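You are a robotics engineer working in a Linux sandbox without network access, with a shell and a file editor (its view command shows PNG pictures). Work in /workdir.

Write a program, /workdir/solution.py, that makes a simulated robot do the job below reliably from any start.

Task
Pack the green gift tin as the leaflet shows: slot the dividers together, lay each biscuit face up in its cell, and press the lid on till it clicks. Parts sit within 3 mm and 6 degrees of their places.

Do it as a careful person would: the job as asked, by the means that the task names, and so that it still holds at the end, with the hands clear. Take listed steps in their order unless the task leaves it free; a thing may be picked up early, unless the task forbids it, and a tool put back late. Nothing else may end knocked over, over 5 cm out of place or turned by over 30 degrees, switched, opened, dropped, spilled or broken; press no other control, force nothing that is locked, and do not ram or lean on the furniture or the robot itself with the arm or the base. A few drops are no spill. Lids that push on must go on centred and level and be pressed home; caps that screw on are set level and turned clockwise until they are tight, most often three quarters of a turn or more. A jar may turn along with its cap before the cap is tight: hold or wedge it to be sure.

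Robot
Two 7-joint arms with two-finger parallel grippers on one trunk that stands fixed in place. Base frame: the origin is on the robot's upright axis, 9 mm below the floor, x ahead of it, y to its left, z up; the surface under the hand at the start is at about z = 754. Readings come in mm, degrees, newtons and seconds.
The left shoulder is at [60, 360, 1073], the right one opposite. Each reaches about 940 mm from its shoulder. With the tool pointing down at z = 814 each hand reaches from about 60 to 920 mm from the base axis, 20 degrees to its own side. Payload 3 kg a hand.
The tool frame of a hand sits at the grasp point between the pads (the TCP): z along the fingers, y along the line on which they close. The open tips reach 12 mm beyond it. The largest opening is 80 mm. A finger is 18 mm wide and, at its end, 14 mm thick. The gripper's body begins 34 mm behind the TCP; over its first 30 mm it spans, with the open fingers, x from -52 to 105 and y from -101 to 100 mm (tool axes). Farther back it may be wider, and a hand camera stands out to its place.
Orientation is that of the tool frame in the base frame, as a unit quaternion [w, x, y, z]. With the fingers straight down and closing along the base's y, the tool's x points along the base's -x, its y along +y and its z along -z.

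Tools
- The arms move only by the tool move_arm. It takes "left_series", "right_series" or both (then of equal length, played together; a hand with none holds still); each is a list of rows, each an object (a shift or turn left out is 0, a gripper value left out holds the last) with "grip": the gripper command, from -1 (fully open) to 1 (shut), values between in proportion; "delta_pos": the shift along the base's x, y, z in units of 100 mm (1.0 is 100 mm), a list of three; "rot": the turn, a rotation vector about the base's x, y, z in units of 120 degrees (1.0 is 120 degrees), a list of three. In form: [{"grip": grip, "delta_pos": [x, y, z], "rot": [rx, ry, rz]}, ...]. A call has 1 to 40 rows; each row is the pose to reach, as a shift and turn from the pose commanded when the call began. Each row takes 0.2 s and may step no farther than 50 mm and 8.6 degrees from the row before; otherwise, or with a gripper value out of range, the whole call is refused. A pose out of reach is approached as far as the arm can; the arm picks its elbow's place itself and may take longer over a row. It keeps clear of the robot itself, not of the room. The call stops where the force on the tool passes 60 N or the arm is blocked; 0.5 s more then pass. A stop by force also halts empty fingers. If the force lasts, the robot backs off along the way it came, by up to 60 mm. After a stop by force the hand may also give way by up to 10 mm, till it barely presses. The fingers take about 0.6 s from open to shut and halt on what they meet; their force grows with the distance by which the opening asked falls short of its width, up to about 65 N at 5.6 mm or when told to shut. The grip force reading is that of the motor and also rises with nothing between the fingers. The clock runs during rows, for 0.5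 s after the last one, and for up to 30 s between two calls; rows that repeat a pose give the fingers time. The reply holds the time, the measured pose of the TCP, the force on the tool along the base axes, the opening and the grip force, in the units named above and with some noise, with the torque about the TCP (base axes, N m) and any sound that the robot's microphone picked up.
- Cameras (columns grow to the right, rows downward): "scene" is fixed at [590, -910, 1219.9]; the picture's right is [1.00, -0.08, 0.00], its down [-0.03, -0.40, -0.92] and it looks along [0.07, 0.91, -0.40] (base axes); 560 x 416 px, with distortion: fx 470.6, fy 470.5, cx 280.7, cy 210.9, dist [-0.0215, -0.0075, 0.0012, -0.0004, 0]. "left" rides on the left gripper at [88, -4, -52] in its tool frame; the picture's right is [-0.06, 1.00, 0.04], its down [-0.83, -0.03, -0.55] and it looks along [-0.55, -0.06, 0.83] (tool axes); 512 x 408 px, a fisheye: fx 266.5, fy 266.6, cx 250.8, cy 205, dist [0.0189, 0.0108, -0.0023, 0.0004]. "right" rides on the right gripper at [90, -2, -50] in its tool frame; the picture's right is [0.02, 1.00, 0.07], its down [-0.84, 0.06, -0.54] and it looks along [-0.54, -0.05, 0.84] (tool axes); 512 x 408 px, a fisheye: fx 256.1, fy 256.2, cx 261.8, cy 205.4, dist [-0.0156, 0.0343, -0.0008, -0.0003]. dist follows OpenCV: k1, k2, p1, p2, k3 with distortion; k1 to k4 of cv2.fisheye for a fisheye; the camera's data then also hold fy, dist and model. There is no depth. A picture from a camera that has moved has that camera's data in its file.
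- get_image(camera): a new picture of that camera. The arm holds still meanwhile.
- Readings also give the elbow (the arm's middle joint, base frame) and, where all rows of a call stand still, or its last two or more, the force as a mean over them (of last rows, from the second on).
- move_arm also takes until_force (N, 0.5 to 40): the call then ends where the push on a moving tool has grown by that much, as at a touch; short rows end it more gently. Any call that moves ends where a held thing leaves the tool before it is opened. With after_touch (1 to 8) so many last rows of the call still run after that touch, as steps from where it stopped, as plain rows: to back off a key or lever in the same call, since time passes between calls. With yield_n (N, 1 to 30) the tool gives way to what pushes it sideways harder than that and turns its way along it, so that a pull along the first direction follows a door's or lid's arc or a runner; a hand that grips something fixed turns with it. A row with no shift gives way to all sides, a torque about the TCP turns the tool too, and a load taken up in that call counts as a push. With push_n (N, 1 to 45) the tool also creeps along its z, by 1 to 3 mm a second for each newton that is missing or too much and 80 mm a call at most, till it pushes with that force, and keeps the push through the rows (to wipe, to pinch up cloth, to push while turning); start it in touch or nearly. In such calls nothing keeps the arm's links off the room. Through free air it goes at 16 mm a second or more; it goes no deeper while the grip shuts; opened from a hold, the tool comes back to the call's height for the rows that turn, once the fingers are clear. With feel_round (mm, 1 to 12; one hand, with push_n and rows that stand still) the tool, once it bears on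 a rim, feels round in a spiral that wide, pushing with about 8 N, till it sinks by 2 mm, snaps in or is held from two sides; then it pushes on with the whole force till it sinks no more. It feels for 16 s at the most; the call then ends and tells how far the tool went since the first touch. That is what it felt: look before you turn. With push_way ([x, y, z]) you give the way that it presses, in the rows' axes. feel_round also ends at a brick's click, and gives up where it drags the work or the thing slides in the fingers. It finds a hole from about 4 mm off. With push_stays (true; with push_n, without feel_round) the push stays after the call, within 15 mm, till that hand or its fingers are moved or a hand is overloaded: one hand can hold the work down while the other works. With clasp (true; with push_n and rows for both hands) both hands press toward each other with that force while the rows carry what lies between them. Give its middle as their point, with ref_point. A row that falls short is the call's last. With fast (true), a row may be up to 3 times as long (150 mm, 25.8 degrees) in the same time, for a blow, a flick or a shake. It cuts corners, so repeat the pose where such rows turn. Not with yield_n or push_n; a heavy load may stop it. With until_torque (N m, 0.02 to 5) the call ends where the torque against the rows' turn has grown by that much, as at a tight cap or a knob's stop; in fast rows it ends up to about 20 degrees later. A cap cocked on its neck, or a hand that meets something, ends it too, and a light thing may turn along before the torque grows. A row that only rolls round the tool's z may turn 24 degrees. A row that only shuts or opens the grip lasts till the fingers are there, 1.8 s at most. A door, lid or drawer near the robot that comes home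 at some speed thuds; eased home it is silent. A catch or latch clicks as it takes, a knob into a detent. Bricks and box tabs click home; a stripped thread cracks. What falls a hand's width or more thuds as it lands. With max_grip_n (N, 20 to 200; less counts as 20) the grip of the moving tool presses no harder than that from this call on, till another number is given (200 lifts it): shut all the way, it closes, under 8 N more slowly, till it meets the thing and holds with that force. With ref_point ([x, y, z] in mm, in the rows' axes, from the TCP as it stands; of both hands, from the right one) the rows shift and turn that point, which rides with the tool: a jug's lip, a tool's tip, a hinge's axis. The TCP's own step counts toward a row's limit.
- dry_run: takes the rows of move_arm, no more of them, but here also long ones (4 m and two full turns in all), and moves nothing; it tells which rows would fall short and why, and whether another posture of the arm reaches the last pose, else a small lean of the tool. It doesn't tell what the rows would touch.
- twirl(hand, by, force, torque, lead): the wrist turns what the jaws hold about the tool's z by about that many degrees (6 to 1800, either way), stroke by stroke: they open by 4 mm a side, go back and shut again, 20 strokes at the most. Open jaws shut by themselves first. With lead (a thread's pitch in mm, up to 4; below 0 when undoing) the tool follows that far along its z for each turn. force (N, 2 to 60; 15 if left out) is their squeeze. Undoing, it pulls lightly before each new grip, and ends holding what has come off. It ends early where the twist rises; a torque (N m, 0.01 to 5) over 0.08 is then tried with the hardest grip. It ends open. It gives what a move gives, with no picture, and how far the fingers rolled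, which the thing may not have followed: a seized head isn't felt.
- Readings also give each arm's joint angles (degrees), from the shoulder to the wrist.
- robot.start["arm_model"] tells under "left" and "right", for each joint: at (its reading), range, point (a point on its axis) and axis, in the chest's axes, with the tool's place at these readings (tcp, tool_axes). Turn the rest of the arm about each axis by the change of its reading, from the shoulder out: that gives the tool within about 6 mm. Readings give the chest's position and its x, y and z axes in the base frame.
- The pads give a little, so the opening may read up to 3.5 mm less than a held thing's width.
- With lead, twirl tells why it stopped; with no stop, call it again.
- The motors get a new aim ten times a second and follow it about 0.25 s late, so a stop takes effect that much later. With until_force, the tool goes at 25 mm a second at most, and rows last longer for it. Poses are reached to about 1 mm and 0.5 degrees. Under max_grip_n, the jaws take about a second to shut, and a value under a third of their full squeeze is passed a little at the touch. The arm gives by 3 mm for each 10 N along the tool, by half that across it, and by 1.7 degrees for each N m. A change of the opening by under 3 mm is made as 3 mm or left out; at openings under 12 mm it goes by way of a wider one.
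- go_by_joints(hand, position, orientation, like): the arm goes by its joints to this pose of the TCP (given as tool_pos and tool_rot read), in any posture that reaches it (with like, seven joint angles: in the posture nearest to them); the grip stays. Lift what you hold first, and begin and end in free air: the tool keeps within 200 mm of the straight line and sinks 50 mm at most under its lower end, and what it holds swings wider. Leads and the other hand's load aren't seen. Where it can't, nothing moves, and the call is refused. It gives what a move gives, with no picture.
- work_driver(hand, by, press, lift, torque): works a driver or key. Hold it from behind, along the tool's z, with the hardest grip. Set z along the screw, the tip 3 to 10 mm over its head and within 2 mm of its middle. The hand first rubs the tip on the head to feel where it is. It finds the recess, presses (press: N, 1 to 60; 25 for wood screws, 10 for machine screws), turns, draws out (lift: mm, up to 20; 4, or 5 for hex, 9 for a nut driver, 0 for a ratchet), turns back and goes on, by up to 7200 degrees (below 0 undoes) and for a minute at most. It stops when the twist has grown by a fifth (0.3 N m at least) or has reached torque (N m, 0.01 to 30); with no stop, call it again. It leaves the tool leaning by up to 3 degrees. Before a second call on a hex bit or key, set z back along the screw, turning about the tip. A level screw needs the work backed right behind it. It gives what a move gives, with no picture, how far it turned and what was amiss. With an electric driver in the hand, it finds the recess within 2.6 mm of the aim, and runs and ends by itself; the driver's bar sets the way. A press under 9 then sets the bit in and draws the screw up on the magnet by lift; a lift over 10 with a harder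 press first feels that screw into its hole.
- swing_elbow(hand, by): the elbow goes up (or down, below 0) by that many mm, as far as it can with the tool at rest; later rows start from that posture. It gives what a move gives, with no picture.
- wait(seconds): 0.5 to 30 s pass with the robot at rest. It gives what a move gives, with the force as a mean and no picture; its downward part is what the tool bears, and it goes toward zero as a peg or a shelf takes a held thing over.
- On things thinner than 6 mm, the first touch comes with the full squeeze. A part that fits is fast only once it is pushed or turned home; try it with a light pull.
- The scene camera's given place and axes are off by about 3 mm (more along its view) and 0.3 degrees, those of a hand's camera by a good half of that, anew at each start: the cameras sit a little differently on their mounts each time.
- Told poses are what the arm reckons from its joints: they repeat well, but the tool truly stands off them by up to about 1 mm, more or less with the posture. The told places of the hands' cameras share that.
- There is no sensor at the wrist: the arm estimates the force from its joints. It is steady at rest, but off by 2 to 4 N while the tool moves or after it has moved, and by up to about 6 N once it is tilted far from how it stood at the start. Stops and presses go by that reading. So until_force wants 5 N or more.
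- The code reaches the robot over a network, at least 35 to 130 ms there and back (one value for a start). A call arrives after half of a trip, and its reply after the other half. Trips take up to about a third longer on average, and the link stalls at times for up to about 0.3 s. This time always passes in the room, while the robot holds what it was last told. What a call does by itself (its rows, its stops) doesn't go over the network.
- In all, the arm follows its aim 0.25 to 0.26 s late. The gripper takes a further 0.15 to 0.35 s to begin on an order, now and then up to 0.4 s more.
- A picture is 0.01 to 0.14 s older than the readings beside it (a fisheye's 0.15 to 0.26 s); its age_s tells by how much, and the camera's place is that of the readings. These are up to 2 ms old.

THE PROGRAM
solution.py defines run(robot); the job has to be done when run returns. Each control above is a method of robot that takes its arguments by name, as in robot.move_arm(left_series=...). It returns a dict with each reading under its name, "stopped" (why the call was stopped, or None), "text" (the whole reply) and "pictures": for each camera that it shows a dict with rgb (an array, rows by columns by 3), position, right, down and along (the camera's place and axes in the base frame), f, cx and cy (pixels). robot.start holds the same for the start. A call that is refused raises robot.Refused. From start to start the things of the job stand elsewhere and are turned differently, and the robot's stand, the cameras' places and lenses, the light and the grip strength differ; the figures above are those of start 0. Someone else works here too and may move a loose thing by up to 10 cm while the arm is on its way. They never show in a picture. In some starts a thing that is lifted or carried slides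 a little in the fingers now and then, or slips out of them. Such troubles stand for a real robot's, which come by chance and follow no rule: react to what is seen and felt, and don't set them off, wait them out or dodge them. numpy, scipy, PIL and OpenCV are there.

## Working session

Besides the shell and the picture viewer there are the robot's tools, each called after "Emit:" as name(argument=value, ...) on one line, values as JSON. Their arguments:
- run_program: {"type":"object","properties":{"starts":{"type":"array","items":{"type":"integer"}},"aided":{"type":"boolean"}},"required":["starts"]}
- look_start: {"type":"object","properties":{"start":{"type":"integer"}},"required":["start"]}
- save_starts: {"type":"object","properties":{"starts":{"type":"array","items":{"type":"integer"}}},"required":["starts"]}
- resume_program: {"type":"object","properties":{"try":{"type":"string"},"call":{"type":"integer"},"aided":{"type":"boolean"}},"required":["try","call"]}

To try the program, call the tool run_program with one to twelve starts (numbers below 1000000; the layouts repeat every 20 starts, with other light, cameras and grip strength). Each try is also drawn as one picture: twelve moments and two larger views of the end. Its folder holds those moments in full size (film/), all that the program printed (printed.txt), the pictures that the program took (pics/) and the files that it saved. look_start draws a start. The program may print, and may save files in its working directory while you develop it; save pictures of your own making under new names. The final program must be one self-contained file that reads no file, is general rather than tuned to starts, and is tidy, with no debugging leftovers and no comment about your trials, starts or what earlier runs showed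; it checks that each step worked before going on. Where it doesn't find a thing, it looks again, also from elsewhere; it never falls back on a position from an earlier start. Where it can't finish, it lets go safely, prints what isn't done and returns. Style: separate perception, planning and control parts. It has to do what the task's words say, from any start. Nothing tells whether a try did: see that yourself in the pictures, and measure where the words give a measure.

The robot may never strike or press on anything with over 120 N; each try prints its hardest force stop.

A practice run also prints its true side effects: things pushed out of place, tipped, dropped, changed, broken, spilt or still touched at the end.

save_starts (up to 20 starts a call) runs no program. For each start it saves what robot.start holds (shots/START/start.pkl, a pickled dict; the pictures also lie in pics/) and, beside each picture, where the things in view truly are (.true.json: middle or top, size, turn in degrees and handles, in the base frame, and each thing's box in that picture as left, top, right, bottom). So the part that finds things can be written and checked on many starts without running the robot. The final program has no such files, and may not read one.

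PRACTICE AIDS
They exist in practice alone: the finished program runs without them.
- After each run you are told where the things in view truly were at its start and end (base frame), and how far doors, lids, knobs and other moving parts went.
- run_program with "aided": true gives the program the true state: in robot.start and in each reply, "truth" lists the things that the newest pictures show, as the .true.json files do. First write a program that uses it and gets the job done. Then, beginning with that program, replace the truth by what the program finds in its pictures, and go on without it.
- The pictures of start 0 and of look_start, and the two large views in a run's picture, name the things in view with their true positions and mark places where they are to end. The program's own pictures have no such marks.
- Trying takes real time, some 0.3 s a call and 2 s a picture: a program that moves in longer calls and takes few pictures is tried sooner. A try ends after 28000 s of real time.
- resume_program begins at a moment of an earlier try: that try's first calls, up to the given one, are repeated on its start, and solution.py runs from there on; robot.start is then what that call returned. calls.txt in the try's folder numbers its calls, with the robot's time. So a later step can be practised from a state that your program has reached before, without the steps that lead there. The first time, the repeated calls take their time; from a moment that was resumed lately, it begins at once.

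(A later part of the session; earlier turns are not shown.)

```bash
cd /workdir && cat dev/aided.py dev/rec.py dev/calls.py dev/cam.py dev/sheet.py dev/truth.py
```

```text
TAG=''
def run(robot):
    L,R=Arm(robot,'left'),Arm(robot,'right')
    def snap(A,tag):
        global TAG
        TAG=tag
        return robot.get_image(camera=A.side)['truth']
    sel=lambda T,n:[t for t in T if n in t['name']]
    C=lambda t:np.array(t['centre'],float)
    def nearest(T,n,p):
        c=sel(T,n); return min(c,key=lambda t:length(C(t)-p)) if c else None
    def look(A,target,yaw,tilt,dist,ang):
        h=hand_pose([0,0,0],yaw,tilt); ray=h.R@[-np.sin(np.radians(ang)),0,np.cos(np.radians(ang))]
        return A.reach.drawn_in(Pose(target-ray*dist-h.R@[88,0,-52],h.R),15)
    def travel(A,g,z,**kw):
        zz=max(z,min(A.pose.p[2],g.p[2]))
        A.move(A.pose.raised(max(0,zz-A.pose.p[2])),g.raised(max(0,zz-g.p[2])),g,**kw)
        if length(A.pose.p-g.p)>3: note('SHORT',A.side,A.pose.p-g.p,A.angles,A.stopped)
    def park(A): travel(A,hand_pose([430,450 if A is L else -450,1020],0),z0+130,opening=80)
    L.move(hand_pose([660,260,1070],0,-18),opening=80); R.move(hand_pose([660,-240,1070],0,-18),opening=80)
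    TL=snap(L,'survey'); TR=snap(R,'survey')
    t=sel(TL+TR,'green gift')[0]; s=t['size'][0]/194; z0=t['foot_top_z'][0]; tin=C(t); tin[2]=z0+40*s
    park(L)
    for A in (R,L):
        b=bearing(tin-A.reach.shoulder)
        for dy,d in ((0,260),(65,170),(-65,170)):
            travel(A,look(A,tin,b+dy,0,d,25),z0+130); snap(A,'tin')
        if A is R: park(R)
    far=flat_distance(tin,L.reach.shoulder)
    if far>755:
        y=wrap(t['yaw'],90); g=hand_pose(tin-heading(y)*95*s-10*UP,y-90); sh=heading(bearing(L.reach.shoulder-tin)*.5+90)*(far-750)*1.05
        A=L
        if L.reach.slack(g)<15: A=R; park(L); g=hand_pose(tin-heading(y)*95*s-10*UP,y+90)
        travel(A,g.raised(25),z0+100,opening=24); snap(A,'wall'); A.move(g,step=10); A.set_opening(0,max_grip_n=30); note('wall',A.opening)
        A.move(g.moved(sh),step=10); A.set_opening(24); A.move(A.pose.raised(80),opening=None)
        if A is R: park(R)
        tin=tin+sh; travel(L,look(L,tin,0,0,220,25),z0+130,opening=80); t=sel(snap(L,'tin2'),'green gift')[0]; note('tin moved',sh,C(t)-tin,t['yaw']); tin[:2]=C(t)[:2]
    psi=wrap(t['yaw'],90,-25)
    def upd(T):
        nonlocal psi
        t=sel(T,'green gift')
        if t: tin[:2]=C(t[0])[:2]; psi=wrap(t[0]['yaw'],90,psi)
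    def inhand(A,t):
        return np.round(A.pose.R.T@(C(t)-A.pose.p),1), round(float(wrap(t['yaw']-A.pose.yaw))), t['tilt']
    ob=wrap(psi+45,90,60)
    travel(R,look(R,tin,ob,15,330,35),z0+130)
    for i,c in enumerate(sorted(sel(TL,'card div'),key=lambda c:c['tilt'])):
        p=C(c); p[2]=c['foot_top_z'][1]
        travel(L,look(L,p,wrap(c['yaw']-90,180),0,160,25),z0+110,opening=80); c=nearest(snap(L,'card_side'),'card div',p); p=C(c); p[2]=c['foot_top_z'][1]
        g=hand_pose(p-15*UP,wrap(c['yaw'],180,-90))
        travel(L,g.raised(30),z0+110,opening=18); c2=nearest(snap(L,'card_hover'),'card div',p)
        if length(C(c2)-C(c))>3: note('CARD MOVED',C(c2)-C(c)); return
        L.move(g,step=10); L.settle(g); L.set_opening(0,max_grip_n=200); note('card grip',L.opening,inhand(L,nearest(snap(L,'card_grip'),'card div',p)))
        L.move(g.raised(20),step=8)
        def seat():
            y=psi if i<2 else psi-90
            return hand_pose(at_height(tin+heading(y+90)*32*s*(1 if i%2 else -1),z0+(TIN_FLOOR+32)*s-15),y)
        travel(L,seat().raised(44*s),z0+110); note('carried',L.opening,L.stopped,L.sounds)
        if L.opening<0.6: note('LOST',snap(L,'lost')); return
        T=snap(L,'card_over'); upd(T); note('card over',inhand(L,nearest(T,'card div',L.pose.p))); snap(R,'card_obs')
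        L.move(seat().raised(40*s)); L.settle(seat().raised(40*s)); note('settled',L.pose.p-seat().raised(40*s).p)
        pr=[]
        def done(f):
            pr.append('%.1f:%.0f'%(L.pose.p[2]-seat().p[2],f)); return L.pose.p[2]-seat().p[2]>33*s and f>8 or L.pose.p[2]-seat().p[2]<1 and f>14
        low=L.press(seat(),done,22,3.5); note('pressed',low.p-seat().p,' '.join(pr),L.sounds)
        L.set_opening(14); L.move(L.pose.raised(70)); T=snap(L,'card_done'); old=tin.copy(); upd(T); c=nearest(T,'card div',seat().p); note('card done',C(c)-seat().p,c['tilt'],'tin',tin-old)
        if low.p[2]-seat().p[2]>3: note('FAILED'); return
    park(L); park(R); last=R
    B=sel(TR,'biscuit')
    yaws=np.arange(0,360,6.)
    for kind,cells,per in (('choc',[(1,1),(1,-1),(-1,1),(-1,-1)],6),('apri',[(1,0),(0,1),(0,-1),(-1,0)],72),('rasp',[(0,0)],360)):
      for cell in cells:
       for attempt in range(3):
        goal=lambda tl:at_height(tin+about_z(psi)@[cell[0]*64*s,cell[1]*64*s,0],z0+40*s+1+9*abs(np.sin(np.radians(tl))))
        best=(np.inf,)
        for b in sel(B,kind):
            p=C(b); p[2]=b['foot_top_z'][1]-6
            others=np.array([C(o) for o in B if o is not b]+[[0,0,0]])
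            f=np.concatenate([p+heading(yaws+90)[:,None]*k*(23*s+11)+heading(yaws)[:,None]*np.array([-5,5])[:,None] for k in (-1,1)],1)
            free=flat_distance(f[:,:,None],others).min((1,2))>23*s+11
            for A in (L,R):
              for tl in (0,-10,10,-18,18,-25,-30,-35):
                c1=A.reach.cost(hand_pose(p,yaws,tl))+np.where(free,0,np.inf)+abs(tl)/3
                for d in np.arange(0,360,per)+psi-b['yaw']:
                    c=c1+A.reach.cost(hand_pose(goal(tl),yaws+d,tl))+abs(wrap(d))/100; k=np.argmin(c)
                    if c[k]<best[0]: best=(c[k],b,A,tl,yaws[k],d,p)
        if best[0]==np.inf: note('no plan',kind,cell); break
        _,b,A,tl,y,d,p=best
        if A is not last: park(last); last=A
        g=hand_pose(p,y,tl); travel(A,g.raised(45),z0+110,opening=46*s+9); T=snap(A,'b_hover'); b2=nearest(T,kind,p)
        if b2 is None or flat_distance(C(b2),p)>2:
            note('BISCUIT MOVED'); park(A); last=R; R.move(hand_pose([660,-240,1070],0,-18)); B=[b for b in sel(snap(R,'survey2'),'biscuit') if flat_distance(C(b),tin)>120]; continue
        A.move(g.raised(12)); A.move(g,step=5,until_force=8) or note('GUARD',A.pose.p-g.p); A.settle(g,.9); A.set_opening(45.7*s-2.4); i0=inhand(A,nearest(snap(A,'b_grip'),kind,p)); w=(A.opening,REC.log[-2][2][A.side+'_grasp_force'])
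        travel(A,hand_pose(goal(tl),y+d,tl).raised(16),z0+85); st=A.stopped
        if A.opening<35 or st or REC.log[-1][2][A.side+'_grasp_force']<1.5: note('LOST',A.pose.p,A.sounds,st); A.move(A.pose.raised(80),opening=80); note(nearest(snap(A,'lost'),kind,A.pose.p)); park(A); last=R; R.move(hand_pose([660,-240,1070],0,-18)); B=[b for b in sel(snap(R,'survey2'),'biscuit') if flat_distance(C(b),tin)>120]; continue
        T=snap(A,'b_over'); upd(T); i1=inhand(A,nearest(T,kind,A.pose.p))
        g=hand_pose(goal(tl),y+d,tl); A.move(g,step=5,until_force=8); st=A.stopped; A.settle(g,.6); e=A.pose.p-g.p
        A.set_opening(A.opening+5); A.move(A.pose.raised(45)); T=snap(A,'b_done'); upd(T); b2=nearest(T,kind,goal(0))
        note(kind,cell,A.side,tl,round(y),'w',w,i0,i1,'e',e,'res',(C(b2)-goal(0))[:2],round(wrap(b2['yaw']-psi,per)),b2['tilt'],st or '',A.sounds); A.sounds=[]
        B.remove(b); break
    park(R)
    c=sel(TL,'lid')[0]; p=np.array(c['handles'][0])
    travel(L,look(L,p,0,0,230,25),z0+130,opening=80); c=sel(snap(L,'lid_look'),'lid')[0]; p=np.array(c['handles'][0])-7*UP
    best=(np.inf,)
    goal=lambda: at_height(tin,z0+40*s+10)
    for tl in (0,-10,10,-18,-25,-30):
        for d in np.arange(0,360,90)+psi-c['yaw']:
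            cc=L.reach.cost(hand_pose(p,yaws,tl))+L.reach.cost(hand_pose(goal(),yaws+d,tl))+abs(tl)/3; k=np.argmin(cc)
            if cc[k]<best[0]: best=(cc[k],tl,yaws[k],d)
    _,tl,y,d=best; g=hand_pose(p,y,tl); travel(L,g.raised(50),z0+130,opening=50); c2=sel(snap(L,'lid_hover'),'lid')[0]
    if length(C(c2)-C(c))>3: note('LID MOVED',C(c2)-C(c),c2['yaw']-c['yaw']); d-=c2['yaw']-c['yaw']; g=hand_pose(np.array(c2['handles'][0])-7*UP,y,tl); L.move(g.raised(50)); snap(L,'lid_hover')
    L.move(g,step=12); L.settle(g); L.set_opening(0,max_grip_n=200); note('lid grip',tl,L.opening,inhand(L,sel(snap(L,'lid_grip'),'lid')[0]))
    travel(L,hand_pose(goal(),y+d,tl).raised(30),z0+125); T=snap(L,'lid_over'); upd(T); c=sel(T,'lid')[0]; note('lid over',L.opening,inhand(L,c))
    if L.opening<5: return
    g=hand_pose(goal()-(C(c)-L.pose.p-TIP*L.pose.R[:,2])*[1,1,0],y+d-wrap(c['yaw']-psi,90),tl); L.move(g.raised(18)); L.settle(g.raised(18)); pr=[]; L.sounds=[]
    def done(f):
        pr.append('%.1f:%.0f%s'%(L.pose.p[2]-g.p[2],f,''.join(L.sounds))); return bool(L.sounds)
    low=L.press(g,done,45,3.5); note('lid pressed',low.p-g.p,' '.join(pr))
    L.set_opening(50); L.move(L.pose.raised(60)); travel(L,look(L,tin,0,0,230,25),z0+130,opening=80); T=snap(L,'lid_done'); note([(t['centre'],t['yaw'],t['tilt'],t['foot_top_z']) for t in sel(T,'gift tin')[:2]])

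# ---- development recorder (not part of the final program)
import pickle as _pickle
_run = run
class _Rec:
    def __init__(s, robot):
        s._r = robot; s.start = robot.start; s.Refused = robot.Refused; s.log = [('start', {}, robot.start, '')]
    def __getattr__(s, n):
        f = getattr(s._r, n)
        def call(**kw):
            import sys
            fr = sys._getframe(1); names = []
            while fr and fr.f_code.co_name != 'run': names.append(fr.f_code.co_name); fr = fr.f_back
            r = f(**kw); s.log.append((n, kw, r, '<'.join(names) + ':' + str(globals().get('TAG', '')))); return r
        return call
def run(robot):
    global REC
    REC = _Rec(robot)
    try: _run(REC)
    finally:
        _pickle.dump(REC.log, open('rec.pkl', 'wb'))
        open('notes.txt', 'w').write('\n'.join(NOTES))
NOTES = []
def note(*a):
    NOTES.append('[%d] ' % (len(REC.log) - 1) + ' '.join(str(np.round(x, 2)) if isinstance(x, (float, np.ndarray, np.floating)) else str(x) for x in a))
import pickle,sys,numpy as np
log=pickle.load(open(f'/workdir/runs/{sys.argv[1]}/rec.pkl','rb'))
idx=eval(sys.argv[2]) if len(sys.argv)>2 else [i for i,l in enumerate(log) if l[2].get('heard') or (l[2].get('stopped') and 'as much as was asked' not in l[2]['stopped'])]
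for i in idx:
    n,kw,r,tag=log[i]
    if n=='move_arm':
        s='left' if 'left_series' in kw else 'right'; rows=kw[s+'_series']
        print(i,s[0],len(rows),np.round(np.array(rows[-1]['delta_pos'])*100,1),'g%s'%(None if 'grip' not in rows[-1] else round(40-40*rows[-1]['grip'])),'t',r['time_s'],r[s+'_tool_pos'],'F',r[s+'_wrist_force'],'w',r[s+'_grip_width'],r[s+'_grasp_force'],r.get('heard') or '',(r['stopped'] or '')[:110], tag.split('<',1)[-1][:40] if len(sys.argv)>3 else '')
    else: print(i,n,kw,tag[-40:])
import numpy as np, cv2, pickle
class View:
    def __init__(s, pic):
        s.rgb=pic['rgb']; s.p=np.array(pic['position'],float)
        R=np.array([pic['right'],pic['down'],pic['along']],float).T
        u,_,vt=np.linalg.svd(R); s.R=u@vt
        s.f=np.array([pic['f'],pic.get('fy',pic['f'])]); s.c=np.array([pic['cx'],pic['cy']]); s.k=pic['dist']; s.model=pic['model']
    def project(s,P):
        q=(np.asarray(P,float)-s.p)@s.R
        if s.model=='fisheye':
            r=np.hypot(q[...,0],q[...,1])+1e-9; t=np.arctan2(r,q[...,2]); t2=t*t; k=s.k
            d=t*(1+t2*(k[0]+t2*(k[1]+t2*(k[2]+t2*k[3]))))
            return q[...,:2]*(d/r)[...,None]*s.f+s.c
        x=q[...,0]/q[...,2]; y=q[...,1]/q[...,2]; r2=x*x+y*y; k=s.k
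        g=1+k[0]*r2+k[1]*r2**2
        return np.stack([x*g+2*k[2]*x*y+k[3]*(r2+2*x*x), y*g+k[2]*(r2+2*y*y)+2*k[3]*x*y],-1)*s.f+s.c
def rect(v,o,a,b,ra,rb,res=0.2,grid=10,gain=1):
    A=np.arange(ra[0],ra[1],res); B=np.arange(rb[0],rb[1],res)
    P=np.array(o,float)+A[None,:,None]*np.array(a,float)+B[:,None,None]*np.array(b,float)
    uv=v.project(P).astype(np.float32)
    im=np.clip(cv2.remap(v.rgb,uv[...,0],uv[...,1],cv2.INTER_CUBIC)*float(gain),0,255).astype(np.uint8)
    if grid:
        for x in np.arange(np.ceil(ra[0]/grid)*grid,ra[1],grid):
            i=int(round((x-ra[0])/res)); im[::6,min(i,im.shape[1]-1)]=(255,0,0); cv2.putText(im,'%d'%x,(i+1,10),0,.35,(0,0,255))
        for y in np.arange(np.ceil(rb[0]/grid)*grid,rb[1],grid):
            i=int(round((y-rb[0])/res)); im[min(i,im.shape[0]-1),::6]=(255,0,0); cv2.putText(im,'%d'%y,(0,i-1),0,.35,(0,0,255))
    return im
def load(run):
    log=pickle.load(open(f'/workdir/runs/{run}/log.pkl','rb'))
    V=[]
    for n,r in log:
        v=View(list(r['pictures'].values())[0]); v.name=n; v.r=r; V.append(v)
    return V
import sys, pickle, numpy as np, cv2
def sheet(ims, out, cols=3, z=1):
    ims=[cv2.resize(i,None,fx=z,fy=z,interpolation=cv2.INTER_CUBIC) if z!=1 else i for i in ims]
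    H=max(i.shape[0] for i in ims); W=max(i.shape[1] for i in ims)
    ims=[cv2.copyMakeBorder(i,0,H-i.shape[0],0,W-i.shape[1],cv2.BORDER_CONSTANT) for i in ims]
    while len(ims)%cols: ims.append(ims[0]*0)
    cv2.imwrite(out, np.vstack([np.hstack(ims[k:k+cols]) for k in range(0,len(ims),cols)])[...,::-1])
if __name__=='__main__':
    log=pickle.load(open(sys.argv[1]+'/log.pkl','rb'))
    idx=eval(sys.argv[2])
    sheet([list(log[i][1]['pictures'].values())[0]['rgb'][::-1,::-1].copy() for i in idx],'view/s.png',int(sys.argv[3]),float(sys.argv[4]))
import json
def things(i):
    seen={}
    for cam in ['scene','left','right']:
        for t in json.load(open(f'/workdir/shots/{i}/pics/000_{cam}.true.json'))['things']:
            seen[(t['name'],tuple(t['centre']))]=t
    return list(seen.values())
```

```bash
cd /workdir && for r in 100 101 105 108 110; do echo "== $r"; cut -c1-260 runs/012_start$r/notes.txt; echo; done
```

```text
== 100
[22] wall 2.9
[27] tin moved [-48.83  10.83   0.  ] [  0.83   0.17 -20.  ] -88.0
[36] card grip 2.2 (array([ 0.2, -0.4, 12.8]), -180, 0)
[38] carried 2.2 None []
[39] card over (array([ 0.1,  0.5, 13. ]), -180, 0)
[44] settled [-0.02 -0.22  0.  ]
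[59] pressed [0.08 0.58 0.  ] 36.6:1 33.4:3 29.2:-1 26.1:0 22.6:1 19.3:2 15.8:3 12.0:2 8.8:3 5.2:3 1.7:2 0.0:6 0.0:13 0.0:16 []
[62] card done [ -0.12   0.98 -12.6 ] 0 tin [0. 0. 0.]
[72] card grip 2.2 (array([-0.3, -0.2, 13.1]), 180, 0)
[74] carried 2.2 None []
[75] card over (array([ 0.2, -0.1, 12.9]), -180, 0)
[77] settled [ 0.32 -0.18  0.  ]
[92] pressed [-0.48  0.12  0.6 ] 37.2:2 33.4:2 29.8:1 26.4:1 23.0:1 19.3:2 15.6:0 12.3:-0 9.0:1 5.9:2 1.6:0 0.6:6 0.6:13 0.6:17 []
[95] card done [ -0.88   0.02 -12.6 ] 0 tin [0. 1. 0.]
[103] card grip 2.2 (array([ 0.3, -0.2, 12.9]), 180, 180)
[105] carried 2.2 None []
[106] card over (array([-0. ,  0.1, 12.2]), -180, 180)
[112] settled [ 0.08 -0.28  0.  ]
[127] pressed [0.18 0.12 0.  ] 36.5:3 33.3:3 29.4:3 25.9:3 22.9:6 18.7:2 15.2:2 11.7:3 8.4:4 5.1:3 1.2:3 0.1:6 0.1:13 0.0:18 []
[130] card done [ -0.02   0.12 -12.6 ] 179 tin [0. 0. 0.]
[141] card grip 2.2 (array([-0.1, -0.5, 13.3]), 180, 180)
[143] carried 2.2 None []
[144] card over (array([-0.5, -0.4, 14.3]), -180, 180)
[150] settled [ 0.22 -0.62  0.7 ]
[166] pressed [-0.68  1.08  1.  ] 37.4:2 33.7:3 30.0:2 26.7:1 22.8:2 19.9:2 16.3:2 12.4:3 9.1:1 5.2:2 1.8:3 1.1:7 1.0:12 1.0:17 []
[169] card done [  0.02   0.88 -12.6 ] 180 tin [-1.  0.  0.]
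[185] choc (1, 1) left 10 318 w (45.0, 4.8) (array([ 0.2,  0.5, 13. ]), 103, 0) (array([ 0.2, -0.5, 12.4]), 103, 1) e [-0.21 -0.01 -0.38] res [-0.73 -1.19] -1 0  []
[198] choc (1, -1) right 10 12 w (45.0, 4.2) (array([ 0.4,  0.3, 13.5]), -81, 0) (array([ 0.7, -0. , 13.7]), -81, 1) e [-0.48  0.34  0.12] res [-1.19  0.73] 0 0  []
[210] choc (-1, 1) right 0 6 w (45.4, 5.6) (array([ 0.2, -0.1, 14.4]), 48, 0) (array([ 0.8,  0.3, 14.3]), 48, 1) e [ 0.09  0.07 -0.5 ] res [0.19 0.27] 1 0  []
[225] choc (-1, -1) right 0 0 w (45.4, 4.7) (array([ 0.1, -0.1, 13.7]), 116, 0) (array([-0.5,  0.3, 14.1]), 116, 0) e [ 0.03  0.29 -0.5 ] res [-0.27  2.19] 1 0  []
[238] apri (1, 0) right 18 18 w (45.4, 5.3) (array([ 0.1,  0. , 12.6]), 51, 0) (array([ 0.6,  0.5, 13.2]), 51, 0) e [0.55 0.12 0.21] res [ 0.04 -0.23] 0 0  []
[254] apri (0, 1) right 10 6 w (45.0, 3.9) (array([-0.5,  0.5, 13.1]), -169, 0) (array([-0.3, -0.2, 13.8]), -169, 0) e [-0.01  0.19  0.42] res [0.23 0.04] 0 0  []
[267] apri (0, -1) right 0 6 w (45.0, 4.4) (array([-0.3,  0.7, 12.8]), -167, 0) (array([-0. ,  0.4, 13.1]), -167, 0) e [-0.13  0.26  0.1 ] res [-0.23 -0.04] 0 0  []
[279] apri (-1, 0) right 0 24 w (45.4, 5.8) (array([-0.6,  0.4, 12.6]), 45, 0) (array([ 0.2, -0.1, 12.8]), 44, 1) e [ 0.06 -0.27 -0.2 ] res [-0.04  0.23] -1 0  []
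[291] rasp (0, 0) right 0 0 w (45.4, 4.5) (array([ 0.4,  0.3, 12.4]), -38, 0) (array([ 1. ,  0.2, 13.4]), -39, 0) e [ 0.   0.  -0.6] res [-1.  0.] 1 0  []
[300] lid grip 0 22.7 (array([-0.2, -0.8, 16. ]), 139, 5)
[302] lid over 22.7 (array([-0.9, -0.5, 16.2]), 139, 5)
[316] lid pressed [-1.23 -0.76 -6.3 ] 14.5:-0 10.3:-2 8.1:2 5.2:0 3.0:6 2.9:13 2.9:17 2.6:24 1.8:27 -1.5:24 -4.8:25 -6.3:31snap
[320] [([734.0, 35.0, 774.0], -88.0, 0, [754.0, 794.0]), ([734.0, 35.0, 802.0], 92.0, 0, [784.0, 820.0])]

== 101
[26] card grip 1.7 (array([-0.1, -0. , 11.7]), -180, 0)
[28] carried 1.7 None []
[29] card over (array([-0.1,  0.6, 12.7]), -180, 1)
[31] settled [ 0.08  0.32 -0.61]
[45] pressed [ 0.48 -0.18  0.42] 34.0:1 30.3:2 27.4:2 23.2:2 20.5:3 16.6:4 13.0:3 9.9:3 6.1:3 2.8:3 0.4:5 0.4:12 0.4:18 []
[48] card done [  0.18   0.82 -11.58] 0 tin [ 0. -1.  0.]
[59] card grip 1.7 (array([-0. ,  0.1, 11.9]), 180, 0)
[61] carried 1.7 None []
[62] card over (array([-0.5,  0. , 15.3]), -180, 0)
[68] settled [-0.58 -0.12 -0.41]
[83] pressed [ 1.02 -0.12  2.62] 34.5:0 30.5:1 27.7:-0 23.6:0 21.5:3 17.3:3 14.1:3 10.2:3 6.6:4 3.1:3 2.7:8 2.7:12 2.6:18 []
[86] card done [ -0.37   0.68 -11.58] 1 tin [2. 0. 0.]
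[94] card grip 1.7 (array([-0. ,  0.4, 12.4]), -180, 180)
[96] carried 1.7 None []
[97] card over (array([ 0.1, -0.4, 12.2]), -180, 180)
[99] settled [ 0.12 -0.27  0.09]
[113] pressed [-0.08  0.33  0.82] 34.6:-1 30.0:-1 27.0:-1 23.9:-0 21.6:2 18.3:1 14.1:3 11.2:3 7.1:2 3.6:3 0.8:4 0.8:10 0.8:16 []
[116] card done [  0.82  -0.18 -11.58] 179 tin [-1.  1.  0.]
[123] card grip 1.7 (array([-0.1,  0.3, 11.9]), -180, 180)
[125] carried 1.7 None []
[126] card over (array([ 0.7, -0.3, 12.8]), 180, 179)
[130] settled [ 0.08 -0.22 -0.31]
[145] pressed [-0.02 -0.22  0.22] 34.1:-2 30.9:-2 26.9:-2 23.7:-1 22.7:2 19.0:2 15.4:2 11.6:2 7.5:3 4.5:2 0.9:4 0.4:8 0.3:14 0.2:19 []
[148] card done [ -0.82   0.18 -11.58] 179 tin [1. 0. 0.]
[162] choc (1, 1) right 0 6 w (42.2, 10.9) (array([-0.3, -0.4, 14.3]), -144, 0) (array([-0. , -0.1, 14.3]), -144, 0) e [-0.2  -0.47 -0.53] res [ 0.   -0.27] 0 0  []
[176] choc (1, -1) right 0 354 w (42.2, 10.4) (array([ 0.6,  0.6, 14.4]), 161, 0) (array([ 0.6, -0.2, 14.2]), 161, 1) e [0.33 0.2  0.67] res [-0.27 -0.  ] 0 0  []
[188] choc (-1, 1) right 0 354 w (42.2, 7.9) (array([ 0. ,  0.1, 13.8]), 53, 0) (array([ 0.6,  0.2, 13.6]), 53, 1) e [-0.53  0.   -0.23] res [0.27 0.  ] 1 0  []
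[200] choc (-1, -1) right 0 12 w (42.2, 8.1) (array([ 0.6, -0.6, 14.3]), -97, 0) (array([ 1. ,  0.5, 14.5]), -97, 1) e [ 0.4  -0.33 -0.13] res [-0.   -0.73] 0 0  []
[214] apri (1, 0) right 0 18 w (42.2, 6.8) (array([-0.1,  0.4, 12.5]), 56, 0) (array([-0.7, -0.8, 13. ]), 56, 0) e [-0.44  0.06  0.17] res [0.36 0.36] 0 0  []
[229] apri (0, 1) right 0 0 w (42.6, 8.3) (array([-0.1,  0.2, 12.9]), 29, 0) (array([-0.2, -0.2, 13.6]), 29, 0) e [-0.36 -0.14  0.07] res [-0.36 -0.64] 0 0  []
[242] apri (0, -1) right 0 354 w (42.6, 7.7) (array([-0.8,  0.2, 12.9]), 29, 0) (array([-1.2,  0.4, 13.9]), 29, 0) e [-0.04 -0.26  0.27] res [0.36 0.64] 0 0  []
[254] apri (-1, 0) right 0 342 w (42.6, 8.5) (array([-0.3, -0.3, 12.5]), 178, 0) (array([-0.4,  0.1, 13.9]), 178, 0) e [ 0.14 -0.36  0.07] res [ 0.64 -0.36] 0 0  []
[261] SHORT right [ -6.1  -51.1   18.67] [34.4, 35.9, -7.7, 106.0, 7.2, 38.6, -2.7] stopped in row 8 (right hand): the held thing left the tool; the commanded pose is now the measured one
[261] LOST [631.9 -68.1 825.4] [] stopped in row 8 (right hand): the held thing left the tool; the commanded pose is now the measured one
[263] {'name': 'raspberry sandwich biscuit', 'centre': [623.0, -109.0, 783.0], 'size': [44.0, 44.0, 14.0], 'yaw': -88.0, 'tilt': 11, 'foot_top_z': [771.0, 796.0]}
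[266] no plan rasp (0, 0)
[274] lid grip 0 21.1 (array([ 0.4,  0.3, 15.3]), 141, 0)
[276] lid over 21.1 (array([-0. ,  0.1, 14.9]), 140, 0)
[291] lid pressed [ 1.6  -0.5   8.87] 16.4:3 16.3:7 16.2:11 15.7:16 15.2:21 14.4:26 11.5:28 10.0:32 8.9:36crash
[295] [([636.0, -15.0, 759.0], -160.0, 0, [740.0, 778.0]), ([640.0, -33.0, 795.0], 117.0, 0, [778.0, 812.0])]

== 105
[22] wall 3.0
[27] tin moved [-80.63  21.44   0.  ] [ -0.37  -0.44 -21.47] 83.0
[37] card grip 1.6 (array([ 0.3, -0.5, 14.1]), 0, 0)
[39] carried 1.6 None []
[40] card over (array([ 1.6, -0.5, 14.5]), 0, 0)
[44] settled [ 0.14 -0.17 -0.08]

== 108
[26] card grip 1.8 (array([ 0. , -0. , 12.3]), -180, 0)
[28] carried 1.8 None []
[29] card over (array([-0.1,  0.5, 14.1]), -180, 1)
[34] settled [-0.28 -0.11  0.53]
[50] pressed [ 0.32 -0.31  1.28] 35.5:0 32.3:1 28.4:1 25.1:1 21.5:1 17.8:0 14.6:1 11.2:1 7.3:0 3.7:-0 1.7:2 1.7:8 1.6:14 1.6:18 []
[53] card done [  0.02  -0.21 -12.32] 1 tin [0. 0. 0.]
[62] card grip 1.8 (array([-1.1, -0.4, 12.9]), -180, 0)
[64] carried 1.6 None []
[65] card over (array([-0.5, -0.4, 16.2]), -180, 0)
[69] settled [-0.12  0.31  0.33]
[84] pressed [ 0.58 -0.59  3.18] 34.7:0 32.1:1 27.8:0 24.8:1 21.6:1 18.3:1 13.6:1 10.4:0 7.3:2 3.5:1 3.4:7 3.3:12 3.3:17 []
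[87] card done [  0.98   0.21 -12.32] 1 tin [ 0. -1.  0.]
[87] FAILED

== 110
[19] SHORT right [-11.32 -23.55   3.63] [23.2, 21.1, 7.7, 110.8, -0.7, 34.4, -8.4] None
[29] card grip 1.9 (array([ 0.3, -0.3, 12.7]), -180, 0)
[31] carried 1.9 None []
[32] card over (array([ 1.3, -0.2, 12.7]), -180, 0)
[37] settled [-0.16 -0.01 -0.59]
[52] pressed [0.64 0.19 0.02] 36.2:1 33.1:0 29.7:1 25.7:0 22.9:0 19.7:1 15.6:1 12.3:2 8.9:1 5.0:1 1.8:1 -0.1:2 0.0:8 0.0:16 []
[55] card done [  0.24   0.09 -11.78] 0 tin [-1.  0.  0.]
[64] card grip 1.9 (array([-1.3,  0. , 13.1]), 180, 0)
[66] carried 1.9 None []
[67] card over (array([-0.4, -0.4, 13. ]), -180, 0)
[73] settled [-0.34 -0.29  0.21]
[90] pressed [ 1.46 -0.29 -2.18] 37.2:0 33.3:-0 29.7:0 26.2:0 23.2:-0 19.5:0 16.2:-0 12.6:-1 8.6:-0 5.4:-0 2.1:-1 -1.7:0 -2.1:3 -2.2:9 -2.2:13 []
[93] card done [  0.76  -1.09 -12.78] 0 tin [2. 0. 0.]
[100] card grip 1.9 (array([-0.1, -0.3, 12.8]), 180, 180)
[102] carried 1.6 None []
[103] card over (array([-0.2, -0.1, 16.2]), 180, 180)
[105] settled [ 0.09  0.26 -0.29]
[120] pressed [ 0.09 -0.74  3.92] 36.5:-0 33.2:-0 29.4:-1 26.1:-0 22.9:0 19.2:1 15.5:1 12.2:0 9.0:1 5.0:1 4.0:5 3.9:10 3.9:16 []
[123] card done [  0.04  -0.8  -12.78] 180 tin [-1. -1.  0.]
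[123] FAILED
```

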